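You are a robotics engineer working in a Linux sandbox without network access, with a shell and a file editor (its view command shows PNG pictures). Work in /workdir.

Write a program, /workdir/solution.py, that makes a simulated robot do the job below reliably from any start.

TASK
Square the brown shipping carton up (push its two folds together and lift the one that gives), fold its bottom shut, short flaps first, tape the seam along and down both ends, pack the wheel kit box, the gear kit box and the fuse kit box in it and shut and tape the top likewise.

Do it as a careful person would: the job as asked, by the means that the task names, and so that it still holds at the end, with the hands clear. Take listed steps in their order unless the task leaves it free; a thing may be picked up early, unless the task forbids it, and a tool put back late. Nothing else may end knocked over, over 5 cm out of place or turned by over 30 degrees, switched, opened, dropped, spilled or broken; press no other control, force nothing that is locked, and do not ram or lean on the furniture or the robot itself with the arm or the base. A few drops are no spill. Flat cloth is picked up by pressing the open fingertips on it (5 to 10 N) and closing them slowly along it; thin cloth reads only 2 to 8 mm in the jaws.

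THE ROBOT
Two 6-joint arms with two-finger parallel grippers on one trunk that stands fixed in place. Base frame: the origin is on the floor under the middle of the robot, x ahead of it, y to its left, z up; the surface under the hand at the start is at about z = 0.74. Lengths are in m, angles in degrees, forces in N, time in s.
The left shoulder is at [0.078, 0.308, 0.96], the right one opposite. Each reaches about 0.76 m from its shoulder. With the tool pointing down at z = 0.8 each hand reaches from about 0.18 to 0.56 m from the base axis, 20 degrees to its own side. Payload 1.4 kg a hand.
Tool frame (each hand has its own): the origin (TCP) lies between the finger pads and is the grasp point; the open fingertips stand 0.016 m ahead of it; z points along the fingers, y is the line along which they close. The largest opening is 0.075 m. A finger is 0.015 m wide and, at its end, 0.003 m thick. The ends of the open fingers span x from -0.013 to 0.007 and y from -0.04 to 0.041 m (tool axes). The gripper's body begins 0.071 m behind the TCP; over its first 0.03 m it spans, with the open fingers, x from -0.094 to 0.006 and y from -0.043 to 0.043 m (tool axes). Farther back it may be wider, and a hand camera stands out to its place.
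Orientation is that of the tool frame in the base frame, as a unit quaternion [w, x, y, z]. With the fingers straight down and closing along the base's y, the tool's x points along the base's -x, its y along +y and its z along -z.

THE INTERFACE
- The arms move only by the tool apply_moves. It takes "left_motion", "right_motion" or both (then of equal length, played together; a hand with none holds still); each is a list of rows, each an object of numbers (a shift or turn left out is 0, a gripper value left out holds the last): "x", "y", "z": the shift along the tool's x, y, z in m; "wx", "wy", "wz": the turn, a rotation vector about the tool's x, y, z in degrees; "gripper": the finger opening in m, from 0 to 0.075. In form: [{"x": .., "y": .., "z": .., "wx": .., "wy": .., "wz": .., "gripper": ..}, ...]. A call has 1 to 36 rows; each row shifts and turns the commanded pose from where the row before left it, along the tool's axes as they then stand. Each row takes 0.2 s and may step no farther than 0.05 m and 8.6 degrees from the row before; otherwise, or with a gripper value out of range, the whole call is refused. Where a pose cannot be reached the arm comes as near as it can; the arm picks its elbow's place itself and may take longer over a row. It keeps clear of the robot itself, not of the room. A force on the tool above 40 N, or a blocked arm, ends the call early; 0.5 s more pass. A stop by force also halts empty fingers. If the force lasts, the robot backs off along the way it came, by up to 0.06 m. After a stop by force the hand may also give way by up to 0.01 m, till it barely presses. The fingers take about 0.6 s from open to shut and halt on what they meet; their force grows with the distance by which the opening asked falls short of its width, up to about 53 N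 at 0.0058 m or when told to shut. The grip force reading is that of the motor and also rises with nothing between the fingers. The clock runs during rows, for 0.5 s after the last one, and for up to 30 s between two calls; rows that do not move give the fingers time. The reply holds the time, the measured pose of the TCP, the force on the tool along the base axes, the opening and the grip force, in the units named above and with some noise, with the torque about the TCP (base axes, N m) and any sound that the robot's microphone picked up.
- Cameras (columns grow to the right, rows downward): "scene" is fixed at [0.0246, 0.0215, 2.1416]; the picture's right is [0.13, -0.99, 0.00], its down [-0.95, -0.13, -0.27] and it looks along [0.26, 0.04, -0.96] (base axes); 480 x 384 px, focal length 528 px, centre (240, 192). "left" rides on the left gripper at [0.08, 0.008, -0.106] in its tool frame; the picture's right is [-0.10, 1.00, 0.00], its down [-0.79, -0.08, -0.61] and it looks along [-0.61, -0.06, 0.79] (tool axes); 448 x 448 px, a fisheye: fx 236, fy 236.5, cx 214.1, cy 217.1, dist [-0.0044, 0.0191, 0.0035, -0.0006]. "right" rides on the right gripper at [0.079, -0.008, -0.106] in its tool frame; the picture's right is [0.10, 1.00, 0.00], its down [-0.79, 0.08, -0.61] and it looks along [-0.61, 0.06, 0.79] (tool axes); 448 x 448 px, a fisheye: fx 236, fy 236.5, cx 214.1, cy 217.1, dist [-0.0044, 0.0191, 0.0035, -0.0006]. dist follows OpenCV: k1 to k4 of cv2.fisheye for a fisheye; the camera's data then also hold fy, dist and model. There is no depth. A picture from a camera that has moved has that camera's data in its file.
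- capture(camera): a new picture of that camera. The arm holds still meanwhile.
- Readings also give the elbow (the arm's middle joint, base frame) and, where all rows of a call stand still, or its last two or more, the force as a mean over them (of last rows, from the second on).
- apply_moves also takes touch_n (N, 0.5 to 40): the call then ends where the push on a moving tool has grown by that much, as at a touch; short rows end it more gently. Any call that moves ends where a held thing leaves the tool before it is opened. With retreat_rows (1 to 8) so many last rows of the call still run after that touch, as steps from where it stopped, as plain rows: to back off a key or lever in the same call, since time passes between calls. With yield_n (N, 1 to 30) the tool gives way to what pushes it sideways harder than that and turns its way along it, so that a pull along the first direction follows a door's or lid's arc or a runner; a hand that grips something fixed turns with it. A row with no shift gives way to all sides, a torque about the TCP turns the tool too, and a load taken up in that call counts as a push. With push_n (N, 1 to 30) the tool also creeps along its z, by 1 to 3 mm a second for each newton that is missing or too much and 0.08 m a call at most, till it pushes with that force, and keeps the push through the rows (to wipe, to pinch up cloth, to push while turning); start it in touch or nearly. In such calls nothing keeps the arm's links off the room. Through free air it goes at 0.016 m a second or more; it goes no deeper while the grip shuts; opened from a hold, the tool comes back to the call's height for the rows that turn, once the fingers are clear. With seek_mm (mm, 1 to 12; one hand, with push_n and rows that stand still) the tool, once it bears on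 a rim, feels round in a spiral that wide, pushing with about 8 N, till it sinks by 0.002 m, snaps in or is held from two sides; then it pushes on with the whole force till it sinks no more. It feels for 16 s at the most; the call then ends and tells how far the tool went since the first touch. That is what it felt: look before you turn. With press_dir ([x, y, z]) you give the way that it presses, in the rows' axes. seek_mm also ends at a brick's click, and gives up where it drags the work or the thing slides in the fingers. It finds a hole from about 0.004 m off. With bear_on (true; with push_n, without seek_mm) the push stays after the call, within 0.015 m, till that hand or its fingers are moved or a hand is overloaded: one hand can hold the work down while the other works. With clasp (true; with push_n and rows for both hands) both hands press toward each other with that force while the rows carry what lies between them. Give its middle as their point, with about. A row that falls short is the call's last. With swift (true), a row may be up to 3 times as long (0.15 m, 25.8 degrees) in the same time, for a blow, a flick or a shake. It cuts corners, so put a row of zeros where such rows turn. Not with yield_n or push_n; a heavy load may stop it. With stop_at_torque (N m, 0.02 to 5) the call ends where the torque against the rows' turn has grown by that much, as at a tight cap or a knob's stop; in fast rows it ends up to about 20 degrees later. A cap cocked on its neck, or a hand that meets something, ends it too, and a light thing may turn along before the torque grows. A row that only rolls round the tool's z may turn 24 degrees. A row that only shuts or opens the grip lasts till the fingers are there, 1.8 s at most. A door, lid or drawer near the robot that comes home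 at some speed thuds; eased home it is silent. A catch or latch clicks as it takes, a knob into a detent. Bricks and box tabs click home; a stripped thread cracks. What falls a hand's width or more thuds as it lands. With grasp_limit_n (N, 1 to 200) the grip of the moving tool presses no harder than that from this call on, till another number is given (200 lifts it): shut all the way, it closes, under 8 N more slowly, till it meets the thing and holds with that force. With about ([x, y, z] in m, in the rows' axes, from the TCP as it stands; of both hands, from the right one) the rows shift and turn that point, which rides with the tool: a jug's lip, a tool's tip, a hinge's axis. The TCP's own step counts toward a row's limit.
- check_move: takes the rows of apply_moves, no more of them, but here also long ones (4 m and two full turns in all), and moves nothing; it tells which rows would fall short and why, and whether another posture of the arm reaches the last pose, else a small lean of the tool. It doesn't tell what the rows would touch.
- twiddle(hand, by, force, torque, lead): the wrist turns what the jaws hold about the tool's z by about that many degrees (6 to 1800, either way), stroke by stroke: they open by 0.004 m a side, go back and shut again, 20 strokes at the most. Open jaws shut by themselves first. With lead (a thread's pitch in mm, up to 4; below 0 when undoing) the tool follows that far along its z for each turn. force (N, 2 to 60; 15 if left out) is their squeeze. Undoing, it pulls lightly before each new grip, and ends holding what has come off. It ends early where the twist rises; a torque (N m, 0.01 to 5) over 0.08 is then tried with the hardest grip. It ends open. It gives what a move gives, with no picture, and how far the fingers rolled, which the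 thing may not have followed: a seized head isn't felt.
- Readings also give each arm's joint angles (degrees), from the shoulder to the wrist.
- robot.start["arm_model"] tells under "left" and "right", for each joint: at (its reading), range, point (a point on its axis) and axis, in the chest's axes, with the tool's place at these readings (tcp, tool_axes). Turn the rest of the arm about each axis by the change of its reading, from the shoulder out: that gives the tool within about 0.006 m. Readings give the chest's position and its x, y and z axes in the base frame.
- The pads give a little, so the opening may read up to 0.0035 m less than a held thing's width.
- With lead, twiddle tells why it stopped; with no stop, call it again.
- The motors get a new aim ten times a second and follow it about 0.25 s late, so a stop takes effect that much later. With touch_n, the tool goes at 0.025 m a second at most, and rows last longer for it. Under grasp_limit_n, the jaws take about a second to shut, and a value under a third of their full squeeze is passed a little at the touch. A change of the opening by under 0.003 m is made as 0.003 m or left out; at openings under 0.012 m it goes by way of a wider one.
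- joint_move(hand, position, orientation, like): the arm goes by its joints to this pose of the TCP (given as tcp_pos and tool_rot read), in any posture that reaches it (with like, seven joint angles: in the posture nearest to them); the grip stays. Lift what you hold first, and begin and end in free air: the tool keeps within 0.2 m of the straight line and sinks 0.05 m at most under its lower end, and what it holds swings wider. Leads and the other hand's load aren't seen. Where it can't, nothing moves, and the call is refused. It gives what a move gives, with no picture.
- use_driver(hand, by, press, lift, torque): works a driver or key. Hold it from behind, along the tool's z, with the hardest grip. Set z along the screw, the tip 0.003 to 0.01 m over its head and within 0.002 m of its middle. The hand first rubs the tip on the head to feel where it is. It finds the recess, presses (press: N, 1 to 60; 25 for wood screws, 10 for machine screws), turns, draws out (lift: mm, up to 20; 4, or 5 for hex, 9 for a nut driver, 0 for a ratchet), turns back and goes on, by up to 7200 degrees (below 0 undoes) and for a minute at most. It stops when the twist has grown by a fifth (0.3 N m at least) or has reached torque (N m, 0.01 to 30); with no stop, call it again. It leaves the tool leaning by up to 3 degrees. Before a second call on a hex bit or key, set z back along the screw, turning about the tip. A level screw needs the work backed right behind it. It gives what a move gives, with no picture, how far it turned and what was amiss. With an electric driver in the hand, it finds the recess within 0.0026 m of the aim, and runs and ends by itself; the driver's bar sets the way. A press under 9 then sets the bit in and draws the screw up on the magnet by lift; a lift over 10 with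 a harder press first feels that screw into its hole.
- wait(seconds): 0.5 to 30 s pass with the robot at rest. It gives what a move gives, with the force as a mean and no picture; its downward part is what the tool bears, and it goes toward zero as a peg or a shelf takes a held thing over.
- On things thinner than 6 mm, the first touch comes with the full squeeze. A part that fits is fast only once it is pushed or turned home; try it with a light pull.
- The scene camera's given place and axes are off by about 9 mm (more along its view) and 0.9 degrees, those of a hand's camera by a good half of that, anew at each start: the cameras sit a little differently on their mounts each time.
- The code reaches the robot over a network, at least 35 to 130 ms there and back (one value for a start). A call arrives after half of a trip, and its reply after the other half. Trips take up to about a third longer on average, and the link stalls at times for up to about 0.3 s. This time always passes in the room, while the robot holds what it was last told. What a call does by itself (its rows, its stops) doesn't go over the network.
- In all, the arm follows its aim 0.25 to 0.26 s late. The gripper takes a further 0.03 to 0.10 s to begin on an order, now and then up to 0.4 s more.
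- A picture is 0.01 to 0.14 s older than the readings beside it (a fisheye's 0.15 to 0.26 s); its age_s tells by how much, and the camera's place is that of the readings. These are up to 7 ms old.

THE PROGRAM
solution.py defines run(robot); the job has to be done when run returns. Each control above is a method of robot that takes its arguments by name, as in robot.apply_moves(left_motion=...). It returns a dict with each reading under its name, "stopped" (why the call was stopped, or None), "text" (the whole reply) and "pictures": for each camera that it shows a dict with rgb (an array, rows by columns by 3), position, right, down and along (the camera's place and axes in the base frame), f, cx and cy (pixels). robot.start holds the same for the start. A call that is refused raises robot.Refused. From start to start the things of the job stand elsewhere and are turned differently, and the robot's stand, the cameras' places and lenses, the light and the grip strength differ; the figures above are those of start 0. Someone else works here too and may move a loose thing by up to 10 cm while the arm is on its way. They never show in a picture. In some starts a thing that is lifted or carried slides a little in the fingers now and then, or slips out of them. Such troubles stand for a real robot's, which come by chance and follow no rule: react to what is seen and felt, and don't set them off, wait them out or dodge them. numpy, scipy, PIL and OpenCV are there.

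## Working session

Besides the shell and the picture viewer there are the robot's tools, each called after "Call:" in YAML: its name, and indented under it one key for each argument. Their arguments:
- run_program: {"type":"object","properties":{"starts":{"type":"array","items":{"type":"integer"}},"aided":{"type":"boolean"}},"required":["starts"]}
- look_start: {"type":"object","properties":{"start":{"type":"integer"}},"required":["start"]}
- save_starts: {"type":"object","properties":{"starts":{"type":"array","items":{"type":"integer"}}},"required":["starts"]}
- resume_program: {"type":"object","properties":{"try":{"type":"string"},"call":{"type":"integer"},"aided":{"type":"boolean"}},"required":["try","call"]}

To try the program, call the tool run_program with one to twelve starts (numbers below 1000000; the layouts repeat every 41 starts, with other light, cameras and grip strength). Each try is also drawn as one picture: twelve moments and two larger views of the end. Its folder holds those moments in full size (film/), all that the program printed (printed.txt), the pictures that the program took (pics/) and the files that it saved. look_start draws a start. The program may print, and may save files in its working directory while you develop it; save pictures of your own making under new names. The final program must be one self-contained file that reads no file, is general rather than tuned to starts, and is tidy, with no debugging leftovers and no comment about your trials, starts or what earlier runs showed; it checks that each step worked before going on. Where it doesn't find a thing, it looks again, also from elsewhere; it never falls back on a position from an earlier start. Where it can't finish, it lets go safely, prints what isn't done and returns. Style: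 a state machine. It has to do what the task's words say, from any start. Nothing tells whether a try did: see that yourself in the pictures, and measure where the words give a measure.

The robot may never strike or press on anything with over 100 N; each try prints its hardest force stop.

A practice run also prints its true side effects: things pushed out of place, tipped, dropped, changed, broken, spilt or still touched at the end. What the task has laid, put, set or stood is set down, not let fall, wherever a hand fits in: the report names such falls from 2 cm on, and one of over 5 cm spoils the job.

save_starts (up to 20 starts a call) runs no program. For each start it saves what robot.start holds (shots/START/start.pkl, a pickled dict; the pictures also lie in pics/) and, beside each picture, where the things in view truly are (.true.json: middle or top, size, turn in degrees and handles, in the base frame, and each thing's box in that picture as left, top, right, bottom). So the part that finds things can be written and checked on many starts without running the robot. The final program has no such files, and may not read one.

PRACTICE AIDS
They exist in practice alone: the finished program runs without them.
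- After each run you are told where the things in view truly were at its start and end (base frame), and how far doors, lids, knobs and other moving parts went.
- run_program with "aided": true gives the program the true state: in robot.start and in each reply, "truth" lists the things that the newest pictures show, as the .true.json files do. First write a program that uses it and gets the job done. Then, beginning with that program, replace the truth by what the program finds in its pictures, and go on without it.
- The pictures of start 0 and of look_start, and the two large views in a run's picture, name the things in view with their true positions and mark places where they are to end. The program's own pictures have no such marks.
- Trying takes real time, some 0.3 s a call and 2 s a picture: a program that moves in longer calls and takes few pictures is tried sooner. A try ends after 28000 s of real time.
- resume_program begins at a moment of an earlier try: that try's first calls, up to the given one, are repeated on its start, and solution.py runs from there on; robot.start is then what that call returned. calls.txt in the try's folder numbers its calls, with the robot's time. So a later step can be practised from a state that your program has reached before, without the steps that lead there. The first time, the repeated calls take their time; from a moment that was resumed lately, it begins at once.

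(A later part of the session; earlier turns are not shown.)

```bash
cd /workdir; cat src/a_arms.py src/b_rig.py
```

```text
import collections
import copy
import functools
import itertools
import math
import re

import cv2
import numpy as np
from scipy import ndimage, optimize
from scipy.spatial.transform import Rotation

# ---------------------------------------------------------------- geometry

X, Y, Z = np.eye(3)
DOWN = np.diag([-1.0, 1.0, -1.0])


def unit(v):
    v = np.asarray(v, float)
    return v / np.linalg.norm(v, axis=-1, keepdims=True)


def turned(degrees):
    return cv2.Rodrigues(np.radians(np.asarray(degrees, float)))[0]


def rot(axis, degrees):
    return turned(unit(axis) * degrees)


def rotvec(R):
    return np.degrees(Rotation.from_matrix(R).as_rotvec())


def sin(degrees):
    return math.sin(math.radians(degrees))


def cos(degrees):
    return math.cos(math.radians(degrees))


def heading(degrees):
    return np.array([cos(degrees), sin(degrees), 0.0])


def azimuth(v):
    return math.degrees(math.atan2(v[1], v[0]))


def wrap(degrees, period=360):
    return (degrees + period / 2) % period - period / 2


def down(yaw=0.0, pitch=0.0, side=0.0):
    """Fingers down, then leaning to the left by side and forward by pitch, then turned by yaw."""
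    return rot(Z, yaw) @ rot(Y, -pitch) @ rot(X, side) @ DOWN


class Pose:
    """A place and an orientation; as a goal of the tool, also the wrench (about the TCP) that it is to bear there."""

    def __init__(self, p, R, wrench=None):
        self.p, self.R = np.asarray(p, float), R
        self.wrench = np.zeros(6) if wrench is None else wrench

    def __matmul__(self, other):
        return Pose(self.at(other.p), self.R @ other.R, (other.wrench.reshape(2, 3) @ self.R.T).ravel())

    def key(self, **goals):
        """The hands' goals, given in these axes, in those of the base."""
        return {hand: self @ goal for hand, goal in goals.items()}

    def inverse(self):
        return Pose(-self.p @ self.R, self.R.T)

    def at(self, local):
        return self.p + np.asarray(local, float) @ self.R.T

    def local(self, points):
        return (points - self.p) @ self.R

    def loaded(self, point, force):
        return Pose(self.p, self.R, self.wrench + np.r_[force, np.cross(point - self.p, force)])

    def shifted(self, by):
        return Pose(self.p + by, self.R, self.wrench)

    def free(self):
        return Pose(self.p, self.R)

    def toward(self, other, t):
        return Pose(self.p + t * (other.p - self.p), self.R @ turned(t * rotvec(self.R.T @ other.R)),
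                    self.wrench + t * (other.wrench - self.wrench))


class Trouble(Exception):
    """A step did not go as planned."""


# ---------------------------------------------------------------- the arms

HANDS = ('left', 'right')
SIDE = {'left': 1, 'right': -1}
TIP = (0, 0, 0.016)
JOINT_RANGE = np.array([[-148, 148], [-88, 118], [29, 174], [-87.5, 87.5], [3, 177], [-117, 117]])
UPPER_ARM, FOREARM, FOREARM_BEND, WRIST = 0.264, 0.25224, 13.76, 0.0738
HAND = np.array([0.044, 0.0, 0.1667])
HAND_WEIGHT, HAND_CENTRE = 12.0, (-0.035, 0, -0.125)
SOFTNESS = np.degrees(1 / np.array([70.0, 68.0, 65.0, 13.0, 12.0, 10.0]))  # of the motors, degrees per N m
GIVE = np.array([0.07, 0.07, 0.07, 1.0, 1.0, 1.0])  # behind the motors, unseen in the readings
FRICTION = np.array([0.36, 0.95, 0.95, 1.05, 0.85, 0.82])  # degrees by which a moving joint trails
PLAY = np.array([0.15, 0.05, 0.0, 0.2, 0.26, 0.38])
SAG = np.array([0.0, 0.0, 0.25, 0.0, 0.0, 0.0])


def shoulder(hand):
    return np.array([0.06, 0.3 * SIDE[hand], 0.96])


def links(hand, q):
    """Joint places, joint axes and the tool's pose at the joint angles q."""
    s = -SIDE[hand]
    R = rot(Z, s * q[0])
    across = R[:, 1]
    points = [shoulder(hand), shoulder(hand) + 0.02 * R[:, 0]]
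    for angle, bend, length in zip(q[1:4], (0, FOREARM_BEND, 0), (UPPER_ARM, FOREARM, WRIST)):
        R = R @ rot(Y, angle)
        points.append(points[-1] + length * R @ [-sin(bend), 0, cos(bend)])
    tool = R @ rot(X, s * (q[4] - 90)) @ rot(Z, s * q[5])
    axes = [s * Z, across, across, across, s * R[:, 0], s * tool[:, 2]]
    return np.array(points + points[-1:]), np.array(axes), Pose(points[-1] + tool @ HAND, tool)


def forward(hand, q):
    return links(hand, q)[2]


def inverse(hand, pose):
    """Joint angles for a tool pose, and by how many degrees they stay within their ranges."""
    s = -SIDE[hand]
    w = pose.at(-HAND) - shoulder(hand)
    yaw = azimuth(w)
    pitch, a, b = Rotation.from_matrix(rot(Z, -yaw) @ pose.R).as_euler('YXZ', degrees=True)
    if pitch < -30:
        pitch += 360
    out = math.hypot(w[0], w[1]) - 0.02 - WRIST * sin(pitch)
    up = w[2] - WRIST * cos(pitch)
    span = math.hypot(out, up)
    bend = math.acos(np.clip((span ** 2 - UPPER_ARM ** 2 - FOREARM ** 2) / (2 * UPPER_ARM * FOREARM), -1, 1))
    lift = math.atan2(out, up) - math.atan2(FOREARM * math.sin(bend), UPPER_ARM + FOREARM * math.cos(bend))
    q = np.array([s * yaw, math.degrees(lift), math.degrees(bend) + FOREARM_BEND, 0.0, 90 + s * a, s * b])
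    q[3] = pitch - q[1] - q[2]
    margin = min((q - JOINT_RANGE[:, 0]).min(), (JOINT_RANGE[:, 1] - q).min(), (UPPER_ARM + FOREARM - span) * 1000)
    return q, margin


def bending(hand, q, wrench):
    """By how many degrees a load on the tool turns each motor, and how far each joint gives besides."""
    points, axes, tool = links(hand, q)
    load = np.cross(axes, tool.p - points) @ wrench[:3] + axes @ wrench[3:]
    weight = -HAND_WEIGHT * np.cross(axes, tool.at(HAND_CENTRE) - points)[:, 2]
    return SOFTNESS * load, GIVE * (load + weight)


def touch(point, R, local=TIP, force=(0, 0, 0)):
    """The goal at which the tool's own point `local` lies at `point` and bears `force` there."""
    point = np.asarray(point, float)
    return Pose(point - R @ np.asarray(local, float), R).loaded(point, np.asarray(force, float))


def read_pose(reading, hand):
    w, x, y, z = reading[hand + '_tool_rot']
    return Pose(reading[hand + '_tcp_pos'], Rotation.from_quat([x, y, z, w]).as_matrix())


def picture_pose(picture):
    axes = np.column_stack([picture['right'], picture['down'], picture['along']])
    return Pose(picture['position'], Rotation.from_matrix(axes).as_matrix())


Order = collections.namedtuple('Order', 'sent aim drag goal')


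class Arm:
    """Turns goals for the true tool into orders, which lead it by the joints' errors, friction and give."""

    def __init__(self, hand, start):
        self.hand, self.errors, self.opening = hand, np.zeros(12), start[hand + '_grip_width']
        self.mount = read_pose(start, hand).inverse() @ picture_pose(start['pictures'][hand])
        self.order, self.sure = None, True
        self.stand(read_pose(start, hand))

    def stand(self, sent):
        q = inverse(self.hand, sent)[0]
        self.order = Order(sent, q, np.zeros(6), forward(self.hand, q + self.errors[:6]))

    def joints(self, read):
        """The joint angles behind a reading of the tool, but for the errors of their zeros."""
        q = inverse(self.hand, read)[0]
        return q + bending(self.hand, q, self.order.goal.wrench)[1] - PLAY * self.order.drag

    def orders(self, goals):
        out = [self.order]
        for goal in goals:
            q, margin = inverse(self.hand, goal)
            if margin < -5:
                raise Trouble('the %s hand cannot reach %s' % (self.hand, np.round(goal.p, 2)))
            aim = q - self.errors[:6] - sum(bending(self.hand, q, goal.wrench))
            drag = np.clip(out[-1].drag + (aim - out[-1].aim) / 0.25, -1, 1)
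            sent = forward(self.hand, np.clip(aim + (FRICTION + PLAY) * drag - SAG, *JOINT_RANGE.T))
            out.append(Order(sent, aim, drag, goal))
        return out


def steps(a, b, step, turn):
    return max(np.linalg.norm(b.p - a.p) / step, np.linalg.norm(rotvec(a.R.T @ b.R)) / turn)


class Rig:
    """The robot: both arms, their grippers and their cameras."""

    def __init__(self, robot):
        self.robot, self.reading, self.heard = robot, robot.start, collections.Counter()
        self.arms = {hand: Arm(hand, robot.start) for hand in HANDS}

    def goal(self, hand):
        return self.arms[hand].order.goal

    def pose(self, hand):
        arm = self.arms[hand]
        return forward(hand, arm.joints(read_pose(self.reading, hand)) + arm.errors[:6])

    def width(self, hand):
        return self.reading[hand + '_grip_width']

    def call(self, control, hands, **arguments):
        self.reading = getattr(self.robot, control)(**arguments)
        text = self.reading['text']
        self.heard.update(re.findall(r'\b(rip|snap)\b', text))
        if self.reading['stopped'] or 'out of reach' in text:
            for hand in hands:
                self.arms[hand].stand(read_pose(self.reading, hand))
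                self.arms[hand].sure = False
            raise Trouble(self.reading['stopped'] or 'an arm fell short')

    def path(self, keys, step, turn, arc):
        here = {hand: self.goal(hand) for key in keys for hand in key}
        path = {hand: [] for hand in here}
        for key in keys:
            there = {**here, **key}
            rows = max(max(steps(here[h], there[h], step, turn),
                           np.linalg.norm(there[h].wrench[:3] - here[h].wrench[:3]) / 2, 1) for h in here)
            ends = {h: (inverse(h, here[h])[0], inverse(h, there[h])[0]) for h in here}
            if arc:
                rows = max(rows, *(np.abs(b - a).max() / turn for a, b in ends.values()))
            for t in np.linspace(0, 1, math.ceil(rows) + 1)[1:]:
                for hand, (a, b) in ends.items():
                    pose = here[hand].toward(there[hand], t)
                    on = forward(hand, a + t * (b - a)) if arc and t < 1 else pose
                    path[hand].append(Pose(on.p, on.R, pose.wrench))
            here = there
        return path

    def move(self, *keys, step=0.025, turn=6.0, arc=False, grip=None, rest=0, **options):
        """Go through the keys ({hand: goal}), straight or (arc) by the joints, and stand for `rest` rows."""
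        path = self.path(keys, step, turn, arc)
        plans = {hand: self.arms[hand].orders(goals + goals[-1:] * rest) for hand, goals in path.items()}
        for hand, opening in (grip or {}).items():
            self.arms[hand].opening = opening
        rows = []
        for before, after in itertools.pairwise(zip(*plans.values())):
            parts = math.ceil(max(1, *(steps(a.sent, b.sent, 0.048, 8.3) for a, b in zip(before, after))))
            rows += [[b._replace(sent=a.sent.toward(b.sent, k / parts)) for a, b in zip(before, after)]
                     for k in range(1, parts + 1)]
        size = math.ceil(len(rows) / math.ceil(len(rows) / 36))
        for first in range(0, len(rows), size):
            self.send(dict(zip(plans, zip(*rows[first:first + size]))), options)

    def send(self, orders, options):
        motion = {}
        for hand, column in orders.items():
            arm, rows = self.arms[hand], []
            for order in column:
                step, arm.order = arm.order.sent.inverse() @ order.sent, order
                numbers = map(float, (*step.p, *rotvec(step.R), arm.opening))
                rows.append(dict(zip(('x', 'y', 'z', 'wx', 'wy', 'wz', 'gripper'), numbers)))
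            motion[hand + '_motion'] = rows
        self.call('apply_moves', orders, **motion, **options)

    def regain(self, hand):
        """After a stop, and in free air: send the arm to an absolute pose, so that its command is known again."""
        arm = self.arms[hand]
        x, y, z, w = Rotation.from_matrix(arm.order.sent.R).as_quat().tolist()
        self.call('joint_move', [hand], hand=hand, position=arm.order.sent.p.tolist(), orientation=[w, x, y, z])
        arm.sure = True

    def grip(self, hand, opening, limit=200):
        self.arms[hand].opening = opening
        self.call('apply_moves', [hand], **{hand + '_motion': [{'gripper': opening}]}, grasp_limit_n=limit)
        return self.width(hand)

    def wait(self, seconds):
        self.call('wait', HANDS, seconds=seconds)

    def view(self, hand):
        arm, picture = self.arms[hand], self.robot.capture(camera=hand)['pictures'][hand]
        view = View(picture, hand, arm.joints(picture_pose(picture) @ arm.mount.inverse()))
        view.pose = camera_pose(hand, view.q, arm.mount, arm.errors)
        return view
```

```bash
cd /workdir; cat src/c_calib.py src/d_things.py
```

```text
# ---------------------------------------------------------------- pictures

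WAYS, VIEW_ROWS = 12, 290


class View:
    """A hand camera's picture, the joint angles that it was taken at, and the camera's pose."""

    def __init__(self, picture, hand, q):
        self.rgb, self.hand, self.q, self.pose = picture['rgb'], hand, q, None
        self.focal, self.centre = np.array([picture['f'], picture['fy']]), np.array([picture['cx'], picture['cy']])
        self.lens = np.r_[picture['dist'][::-1], 1]

    def rays(self, pixels):
        """Directions in the camera's own axes."""
        v = (np.asarray(pixels, float) - self.centre) / self.focal
        radius, angles = np.linalg.norm(v, axis=-1, keepdims=True) + 1e-9, np.linspace(0, 1.5, 400)
        angle = np.interp(radius, angles * np.polyval(self.lens, angles ** 2), angles)
        return np.concatenate([v / radius * np.sin(angle), np.cos(angle)], -1)

    def project(self, points):
        """The rows and the columns at which the points appear."""
        x, y, z = np.moveaxis(self.pose.local(points).astype(np.float32), -1, 0)
        off = np.sqrt(x * x + y * y) + 1e-9
        angle = np.minimum(np.arctan2(off, z), 1.5)
        scale = angle * np.polyval(self.lens.astype(np.float32), angle * angle) / off
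        return np.array([self.centre[1] + self.focal[1] * scale * y, self.centre[0] + self.focal[0] * scale * x])

    def clear(self):
        """Mask of the pixels that show neither the gripper nor the lens's rim."""
        mask = np.zeros(self.rgb.shape[:2], np.uint8)
        cv2.circle(mask, tuple(map(int, self.centre)), 245, 1, -1)
        gripper = [(138, 160), (300, 160), (370, 295), (335, 448), (85, 448), (50, 295)]
        return cv2.fillPoly(mask, [np.array(gripper)], 0)

    def features(self):
        grey = cv2.createCLAHE(2.0, (6, 6)).apply(cv2.cvtColor(self.rgb, cv2.COLOR_RGB2GRAY))
        spots, marks = cv2.SIFT_create(1500, contrastThreshold=0.02).detectAndCompute(grey, self.clear)
        return self.rays([spot.pt for spot in spots]), np.sqrt(marks / marks.sum(1, keepdims=True))

    def edges(self):
        """For each direction and pixel, how much more a step or line runs that way than by chance: sharp, blurred."""
        light = np.log(self.rgb[:VIEW_ROWS].astype(np.float32) + 12)
        image = light @ np.array([[1 / 3, 1, 0], [1 / 3, -1, 1], [1 / 3, 0, -1]], np.float32)
        y, x = np.mgrid[-8:9, -8:9]
        maps = []
        for way in np.arange(WAYS) * 180 / WAYS:
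            along, across = x * cos(way) + y * sin(way), y * cos(way) - x * sin(way)
            bell = np.exp(-along ** 2 / 24 - across ** 2 / 2)
            kernels = bell * across, bell * (across ** 2 - np.average(across ** 2, weights=bell))
            maps.append(np.sqrt(sum(cv2.filter2D(image, -1, 2 * k / np.abs(k).sum()) ** 2 for k in kernels).sum(2)))
        maps = np.array(maps) / (0.04 + 1.3 * cv2.GaussianBlur(np.max(maps, 0), (0, 0), 3))
        maps = (maps - 0.35) * self.clear[:VIEW_ROWS]
        return maps, np.array([cv2.GaussianBlur(layer, (0, 0), 2) for layer in maps])

    def shows(self, points):
        return ndimage.map_coordinates(self.clear[:VIEW_ROWS], self.project(points), order=0) > 0

    def support(self, points, directions, shifts=0.0, rough=False):
        """How well the picture bears out edges that run through the (slightly shifted) points in the directions."""
        points, directions = np.broadcast_arrays(points, directions)
        run = self.project(points + 1e-3 * directions) - self.project(points)
        way = np.round(np.arctan2(*run) * WAYS / np.pi) % WAYS
        place = np.broadcast_arrays(way, *self.project(points + shifts))
        return ndimage.map_coordinates(self.edges[rough], place, order=0 if rough else 1)

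    def colours(self, points):
        at = self.project(points)
        return np.stack([ndimage.map_coordinates(self.rgb[..., k], at, float, 1) for k in range(3)], -1)


def camera_pose(hand, q, mount, errors):
    """The camera's pose, given the errors of the joints' zeros (6), of its mount's turn (3) and of its place (3)."""
    return forward(hand, q + errors[:6]) @ Pose(mount.p + errors[9:], mount.R @ turned(errors[6:9]))


def matches(views):
    """Spots of the room that two views share: the views' numbers and the ray in each."""
    found, out = [view.features() for view in views], []
    for i, j in itertools.combinations(range(len(views)), 2):
        likeness = found[i][1] @ found[j][1].T
        best = likeness.argmax(1)
        second, first = np.partition(likeness, -2, axis=1)[:, -2:].T
        good = (likeness.argmax(0)[best] == np.arange(len(best))) & (1 - first < 0.6 * (1 - second))
        out.append((np.full(good.sum(), i), np.full(good.sum(), j), found[i][0][good], found[j][0][best[good]]))
    return [np.concatenate(column) for column in zip(*out)]


def calibrate(views, mounts):
    """The errors of both arms (see camera_pose) with which all views agree best, and the share of spots that agree."""
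    i, j, a, b = matches(views)
    n, rows = len(views), np.arange(len(i))
    spread = np.r_[np.tile([1.0, 0.6, 0.6, 1.5, 1.5, 2.5] + [0.4] * 3 + [0.004] * 3, 2),
                   np.tile([0.2] * 3 + [0.0007] * 3, n)]
    x = np.zeros(len(spread))
    for scale in np.geomspace(0.08, 0.002, 12).tolist() + [0.002] * 4:
        R, p, chain = np.zeros((n, 3, 3)), np.zeros((n, 3)), np.c_[np.zeros((6 * n, 24)), np.eye(6 * n)]
        for k, view in enumerate(views):
            first = 12 * HANDS.index(view.hand)
            errors, slack = x[first:first + 12], x[24 + 6 * k:30 + 6 * k]
            pose = camera_pose(view.hand, view.q, mounts[view.hand], errors)
            R[k], p[k] = turned(slack[:3]) @ pose.R, pose.p + slack[3:]
            for m, step in enumerate(1e-3 * np.eye(12)):
                other = camera_pose(view.hand, view.q, mounts[view.hand], errors + step)
                chain[6 * k:6 * k + 6, first + m] = 1e3 * np.r_[rotvec(other.R @ pose.R.T), other.p - pose.p]
        u, v, base = np.einsum('nij,nj->ni', R[i], a), np.einsum('nij,nj->ni', R[j], b), p[j] - p[i]
        normal = np.cross(u, v)
        size = np.sqrt((np.cross(base, u) ** 2 + np.cross(base, v) ** 2).sum(1))
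        miss = (base * normal).sum(1) / size
        shift = normal / size[:, None] - base * (miss / (base ** 2).sum(1))[:, None]
        slope = np.zeros((len(i), n, 6))
        slope[rows, i] = np.c_[np.radians(np.cross(u, np.cross(v, base))) / size[:, None], -shift]
        slope[rows, j] = np.c_[np.radians(np.cross(v, np.cross(base, u))) / size[:, None], shift]
        weight = 1 / (scale * (1 + (miss / scale) ** 2))
        slope = slope.reshape(len(i), -1) * weight[:, None]
        x -= np.linalg.solve(chain.T @ (slope.T @ slope) @ chain + np.diag(spread ** -2),
                             chain.T @ (slope.T @ (miss * weight)) + x / spread ** 2)
    return {hand: x[12 * k:12 * k + 12] for k, hand in enumerate(HANDS)}, np.mean(np.abs(miss) < 0.004)


# ---------------------------------------------------------------- the things

TABLE = 0.736  # its height as the calibrated arms measure it


def ring(corners):
    return np.stack([corners, np.roll(corners, -1, 0)], 1)


def rectangle(length, width, z):
    return np.array([(a * length / 2, b * width / 2, z) for a, b in ((1, 1), (1, -1), (-1, -1), (-1, 1))])


def circle(x, y, z, radius):
    return ring(np.array([(x, y, z) + radius * heading(a) for a in range(0, 360, 15)]))


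def dotted(lines, spacing):
    """Points along the lines, and the lines' directions there."""
    counts = np.maximum(np.round(np.linalg.norm(lines[:, 1] - lines[:, 0], axis=1) / spacing).astype(int), 1)
    share = np.concatenate([(np.arange(n) + 0.5) / n for n in counts])[:, None]
    start, end = np.repeat(lines, counts, 0).transpose(1, 0, 2)
    return start + share * (end - start), unit(end - start)


def hidden(points, eye, panels):
    """Which of the points lie behind one of the panels (four corners each) as seen from the eye."""
    corner, a, b = panels[:, 0], panels[:, 1] - panels[:, 0], panels[:, 3] - panels[:, 0]
    axes = np.linalg.inv(np.stack([a, b, unit(np.cross(a, b))], -1))
    near, far = np.einsum('mij,mj->mi', axes, eye - corner), np.einsum('mij,nmj->nmi', axes, points[:, None] - corner)
    crossed = (near[:, 2] * far[..., 2] < 0) & (np.abs(far[..., 2]) > 0.002)
    hit = near + (far - near) * (near[:, 2] / (near[:, 2] - far[..., 2] + 1e-12))[..., None]
    return (crossed & (np.abs(hit[..., :2] - 0.5) < 0.5).all(-1)).any(1)


class Thing:
    """Something with a pose, edges (lines) that pictures show and faces (panels) that hide them, in its own axes."""
    spacing, period = 0.006, 360

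    def __init__(self, pose):
        self.pose, self.fit = pose, 0.0

    def but(self, **changes):
        other = copy.copy(self)
        vars(other).update(changes)
        return other

    def moved(self, by, turn=0.0):
        return self.but(pose=Pose(self.pose.p + by, rot(Z, turn) @ self.pose.R))

    @property
    def yaw(self):
        return azimuth(self.pose.R[:, 0])

    def panels(self):
        return np.zeros((0, 4, 3))

    def seen(self, view, lines=None):
        """The points of its edges that face the camera, and their directions."""
        points, directions = dotted(self.pose.at(self.lines() if lines is None else lines), self.spacing)
        free = ~hidden(points, view.pose.p, self.pose.at(self.panels()))
        return points[free], directions[free]

    def support(self, views, lines=None):
        return sum(view.support(*self.seen(view, lines)).sum() for view in views)

    def shifted_best(self, views, step, shifts, turn, turns, rough):
        """Itself at the best of a grid of places and turns around where it is."""
        grid = np.array(list(itertools.product(np.arange(-shifts, shifts + 1) * step, repeat=2))) @ np.eye(2, 3)
        angles, dots = np.arange(-turns, turns + 1) * turn, [self.seen(view) for view in views]
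        scores = np.zeros((len(angles), len(grid)))
        for row, R in zip(scores, (rot(Z, angle) for angle in angles)):
            for view, (points, directions) in zip(views, dots):
                points = self.pose.p + (points - self.pose.p) @ R.T
                row += view.support(points, directions @ R.T, grid[:, None], rough).sum(1)
        i, j = np.unravel_index(scores.argmax(), scores.shape)
        shown = sum(view.shows(points).sum() for view, (points, _) in zip(views, dots))
        return self.moved(grid[j], angles[i]).but(fit=scores[i, j] / max(shown, 30))

    def snapped(self, views, reach=0.02, swing=10):
        """Itself, moved on the table to where its edges lie on those of the pictures; fit tells how well."""
        turn = math.degrees(0.004 / np.linalg.norm(self.lines()[..., :2], axis=-1).max()) if swing else 0
        thing = self.shifted_best(views, 0.004, round(reach / 0.004), turn, round(swing / (turn or 1)), True)
        thing = thing.shifted_best(views, 0.0015, 3, turn / 3, 3, False)
        return thing.shifted_best(views, 0.0005, 2, turn / 9, 2, False)

    def candidates(self, views, count):
        """The places on the table that its level edges fit best."""
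        cell = 0.004
        cells = np.stack(np.meshgrid(np.arange(0.15, 0.8, cell), np.arange(-0.85, 0.45, cell), [0], indexing='ij'), -1)
        cells = cells[:, :, 0]
        ways = np.array([heading(way * 180 / WAYS) for way in range(WAYS)])[:, None]

        @functools.cache
        def plan(z):
            total, count = np.zeros((WAYS,) + cells.shape[:2], np.float32), 1
            for view in views:
                shown = view.shows(cells + z * Z) & (np.linalg.norm(cells + z * Z - view.pose.p, axis=-1) < 0.55)
                total[:, shown] += view.support(cells[shown] + z * Z, ways, rough=True)
                count = count + shown
            return np.pad(total / count, [(0, 0), (64, 64), (64, 64)]).astype(np.float32)

        points, directions = dotted(self.pose.at(self.outline()), 1.5 * self.spacing)
        angles = np.arange(0, self.period, math.degrees(0.006 / np.linalg.norm((points - self.pose.p)[:, :2], axis=1).max()))
        scores = np.zeros((len(angles),) + cells.shape[:2], np.float32)
        for score, angle in zip(scores, angles):
            spots = 64 + np.round((points - self.pose.p) @ rot(Z, angle).T / cell).astype(int)
            for (i, j, _), z, direction in zip(spots, np.round(points[:, 2] / 0.003) * 0.003, directions):
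                way = round((azimuth(direction) + angle) * WAYS / 180) % WAYS
                score += plan(z)[way, i:i + score.shape[0], j:j + score.shape[1]]
        peaks = np.argwhere(scores == ndimage.maximum_filter(scores, (7, 7, 7), mode='wrap'))
        peaks = peaks[np.argsort(-scores[tuple(peaks.T)])[:count]]
        return [self.moved((cells[i, j] - self.pose.p) * [1, 1, 0], angles[k]) for k, i, j in peaks]

    def outline(self):
        return self.lines()

    def merit(self, views):
        return self.fit

    def found(self, views):
        return max((thing.snapped(views, 0.004, 3) for thing in self.candidates(views, 5)), key=lambda t: t.merit(views))

    def refined(self, views):
        return self.snapped(views, 0.024, 10)


class Kit(Thing):
    """A small box with a white label on its top; its pose is that of its foot."""
    spacing, period = 0.005, 180

    def __init__(self, name, size, hue):
        super().__init__(Pose([0, 0, TABLE + 0.008], np.eye(3)))
        self.name, self.size, self.hue = name, size, hue

    def outline(self):
        length, width, height = self.size
        return np.vstack([ring(rectangle(length - rim, width - rim, height)) for rim in (0, 0.009)])

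    def lines(self):
        top, foot = rectangle(*self.size), rectangle(*self.size[:2], 0)
        return np.vstack([self.outline(), ring(foot), np.stack([foot, top], 1)])

    def panels(self):
        top, foot = ring(rectangle(*self.size)), ring(rectangle(*self.size[:2], 0))
        return np.vstack([np.hstack([top, foot[:, ::-1]]), top[None, :, 0]])

    def headed(self, yaw):
        """The same box, with that of its ends in front which is nearer to this direction."""
        return self.moved(0, 180) if abs(wrap(self.yaw - yaw)) > 90 else self

    def merit(self, views):
        """Its fit, weighed by the share of its top's rim that has its colour."""
        length, width, height = self.size
        rim = dotted(self.pose.at(ring(rectangle(length - 0.004, width - 0.004, height))), self.spacing)[0]
        rgb = np.vstack([view.colours(rim[view.shows(rim)]) for view in views] + [np.zeros((1, 3))])
        hue, saturation, _ = cv2.cvtColor(rgb[None].astype(np.float32), cv2.COLOR_RGB2HSV)[0].T
        return self.fit * (0.2 + np.mean((np.abs(wrap(hue - self.hue)) < 30) & (saturation > 0.25)))


class Gun(Thing):
    """The tape gun on its side: x runs from the handle to the nose, and the origin is at the handle's height."""
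    ROLL, ROLLER, GRIP, CENTRE = (0.036, 0.009, 0), (0.14, -0.0505, 0), (-0.05, -0.017, 0), (0.015, 0, 0)

    def __init__(self):
        super().__init__(Pose([0, 0, TABLE + 0.029], np.eye(3)))

    def lines(self):
        handle = ring(rectangle(0.122, 0.025, 0.01)) + (-0.089, -0.017, 0)
        return np.vstack([handle] + [circle(*self.ROLL[:2], 0.024, radius) for radius in (0.055, 0.038)])


class Carton(Thing):
    """A tube of four walls with a flap at either end of each: x runs along it, z to its bottom end.

    spread is the angle between the front and the left wall (90 when square); flaps[end][wall] are the flaps' angles
    inward, for the ends (bottom, top) and the walls (left, back, right, front).
    """
    spacing = 0.008
    LENGTH, WIDTH, FLAP, CARD = 0.22, 0.15, 0.075, 0.003
    HINGE = (0.047, 0.051, 0.047, 0.051)

    def __init__(self):
        super().__init__(Pose([0, 0, TABLE + 0.0065], np.column_stack([Y, -Z, -X])))
        self.spread, self.flaps = 2.0, np.zeros((2, 4))

    def base(self, wall):
        """The middle of a wall, the direction along it and its outward normal, in the carton's axes."""
        across, along = self.WIDTH / 2 * heading(self.spread), self.LENGTH / 2 * X
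        corners = [along + across, along - across, -along - across, -along + across]
        a, b = corners[wall], corners[(wall + 1) % 4]
        normal = np.cross(Z, unit(b - a))
        return (a + b) / 2 + self.CARD / 2 * normal, (b - a) / 2, normal

    def wall(self, wall):
        middle, half, _ = self.base(wall)
        rise = self.HINGE[wall] * Z
        return middle + np.array([-half - rise, half - rise, half + rise, -half + rise])

    def flap(self, end, wall):
        middle, half, normal = self.base(wall)
        out, angle = (1 - 2 * end) * Z, self.flaps[end, wall]
        half, leaf = half - self.CARD * unit(half), self.FLAP * (cos(angle) * out - sin(angle) * normal)
        return middle + self.HINGE[wall] * out + np.array([-half, half, half + leaf, -half + leaf])

    def panels(self):
        return np.array([self.wall(w) for w in range(4)] + [self.flap(e, w) for e in range(2) for w in range(4)])

    def lines(self):
        if self.spread < 10:
            return self.outline()
        panels = self.panels()
        return np.vstack([panels[:4, 1:3]] + [ring(flap) for flap in panels[4:]])

    def outline(self):
        """Of the flat carton: the upper layer."""
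        return np.vstack([self.wall(0)[None, 1:3]] + [ring(self.flap(e, w)) for e in range(2) for w in range(2)])

    @property
    def site(self):
        """Level axes at its centre, with y along it to the robot's left."""
        return Pose(self.pose.p, rot(Z, wrap(self.yaw - 90, 180)))

    @property
    def foot(self):
        """The same axes on the table, under the middle of the front wall."""
        return Pose(self.pose.at(self.base(3)[0]) * [1, 1, 0] + TABLE * Z, self.site.R)

    @property
    def turns(self):
        """Quarter turns from lying on the front wall: 1 is bottom up, 3 upright."""
        return round(math.atan2(self.pose.R[2, 2], -self.pose.R[2, 1]) / (math.pi / 2)) % 4

    def upper(self, side):
        """The index of the upper flap on that side (a direction in the axes of its site)."""
        return self.turns // 2, int(np.argmax([self.pose.R @ self.base(w)[2] @ self.site.R @ side for w in range(4)]))

    def folded(self, angle, *indices):
        flaps = self.flaps.copy()
        for index in indices:
            flaps[index] = angle
        return self.but(flaps=flaps)

    def opened(self, spread):
        """Itself at another spread, with the front wall where it is."""
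        other = self.but(spread=spread)
        return other.moved(self.pose.R @ (self.base(3)[0] - other.base(3)[0]))

    def placed(self, place, yaw):
        return self.moved(np.r_[np.asarray(place)[:2] - self.pose.p[:2], 0], wrap(yaw - self.yaw, 180))

    def tipped(self, degrees):
        """Itself, turned about its length so that the side toward the robot rises."""
        return self.but(pose=Pose(self.pose.p, rot(self.site.R[:, 1], degrees) @ self.pose.R)).rested()

    def rested(self):
        """Itself, lifted or lowered to touch the table."""
        return self.moved((TABLE + self.CARD / 2 - self.pose.at(self.panels())[..., 2].min()) * Z)


def kits():
    return [Kit('wheel kit box', (0.09, 0.055, 0.034), 215), Kit('gear kit box', (0.095, 0.052, 0.04), 20),
            Kit('fuse kit box', (0.075, 0.045, 0.028), 125)]
```

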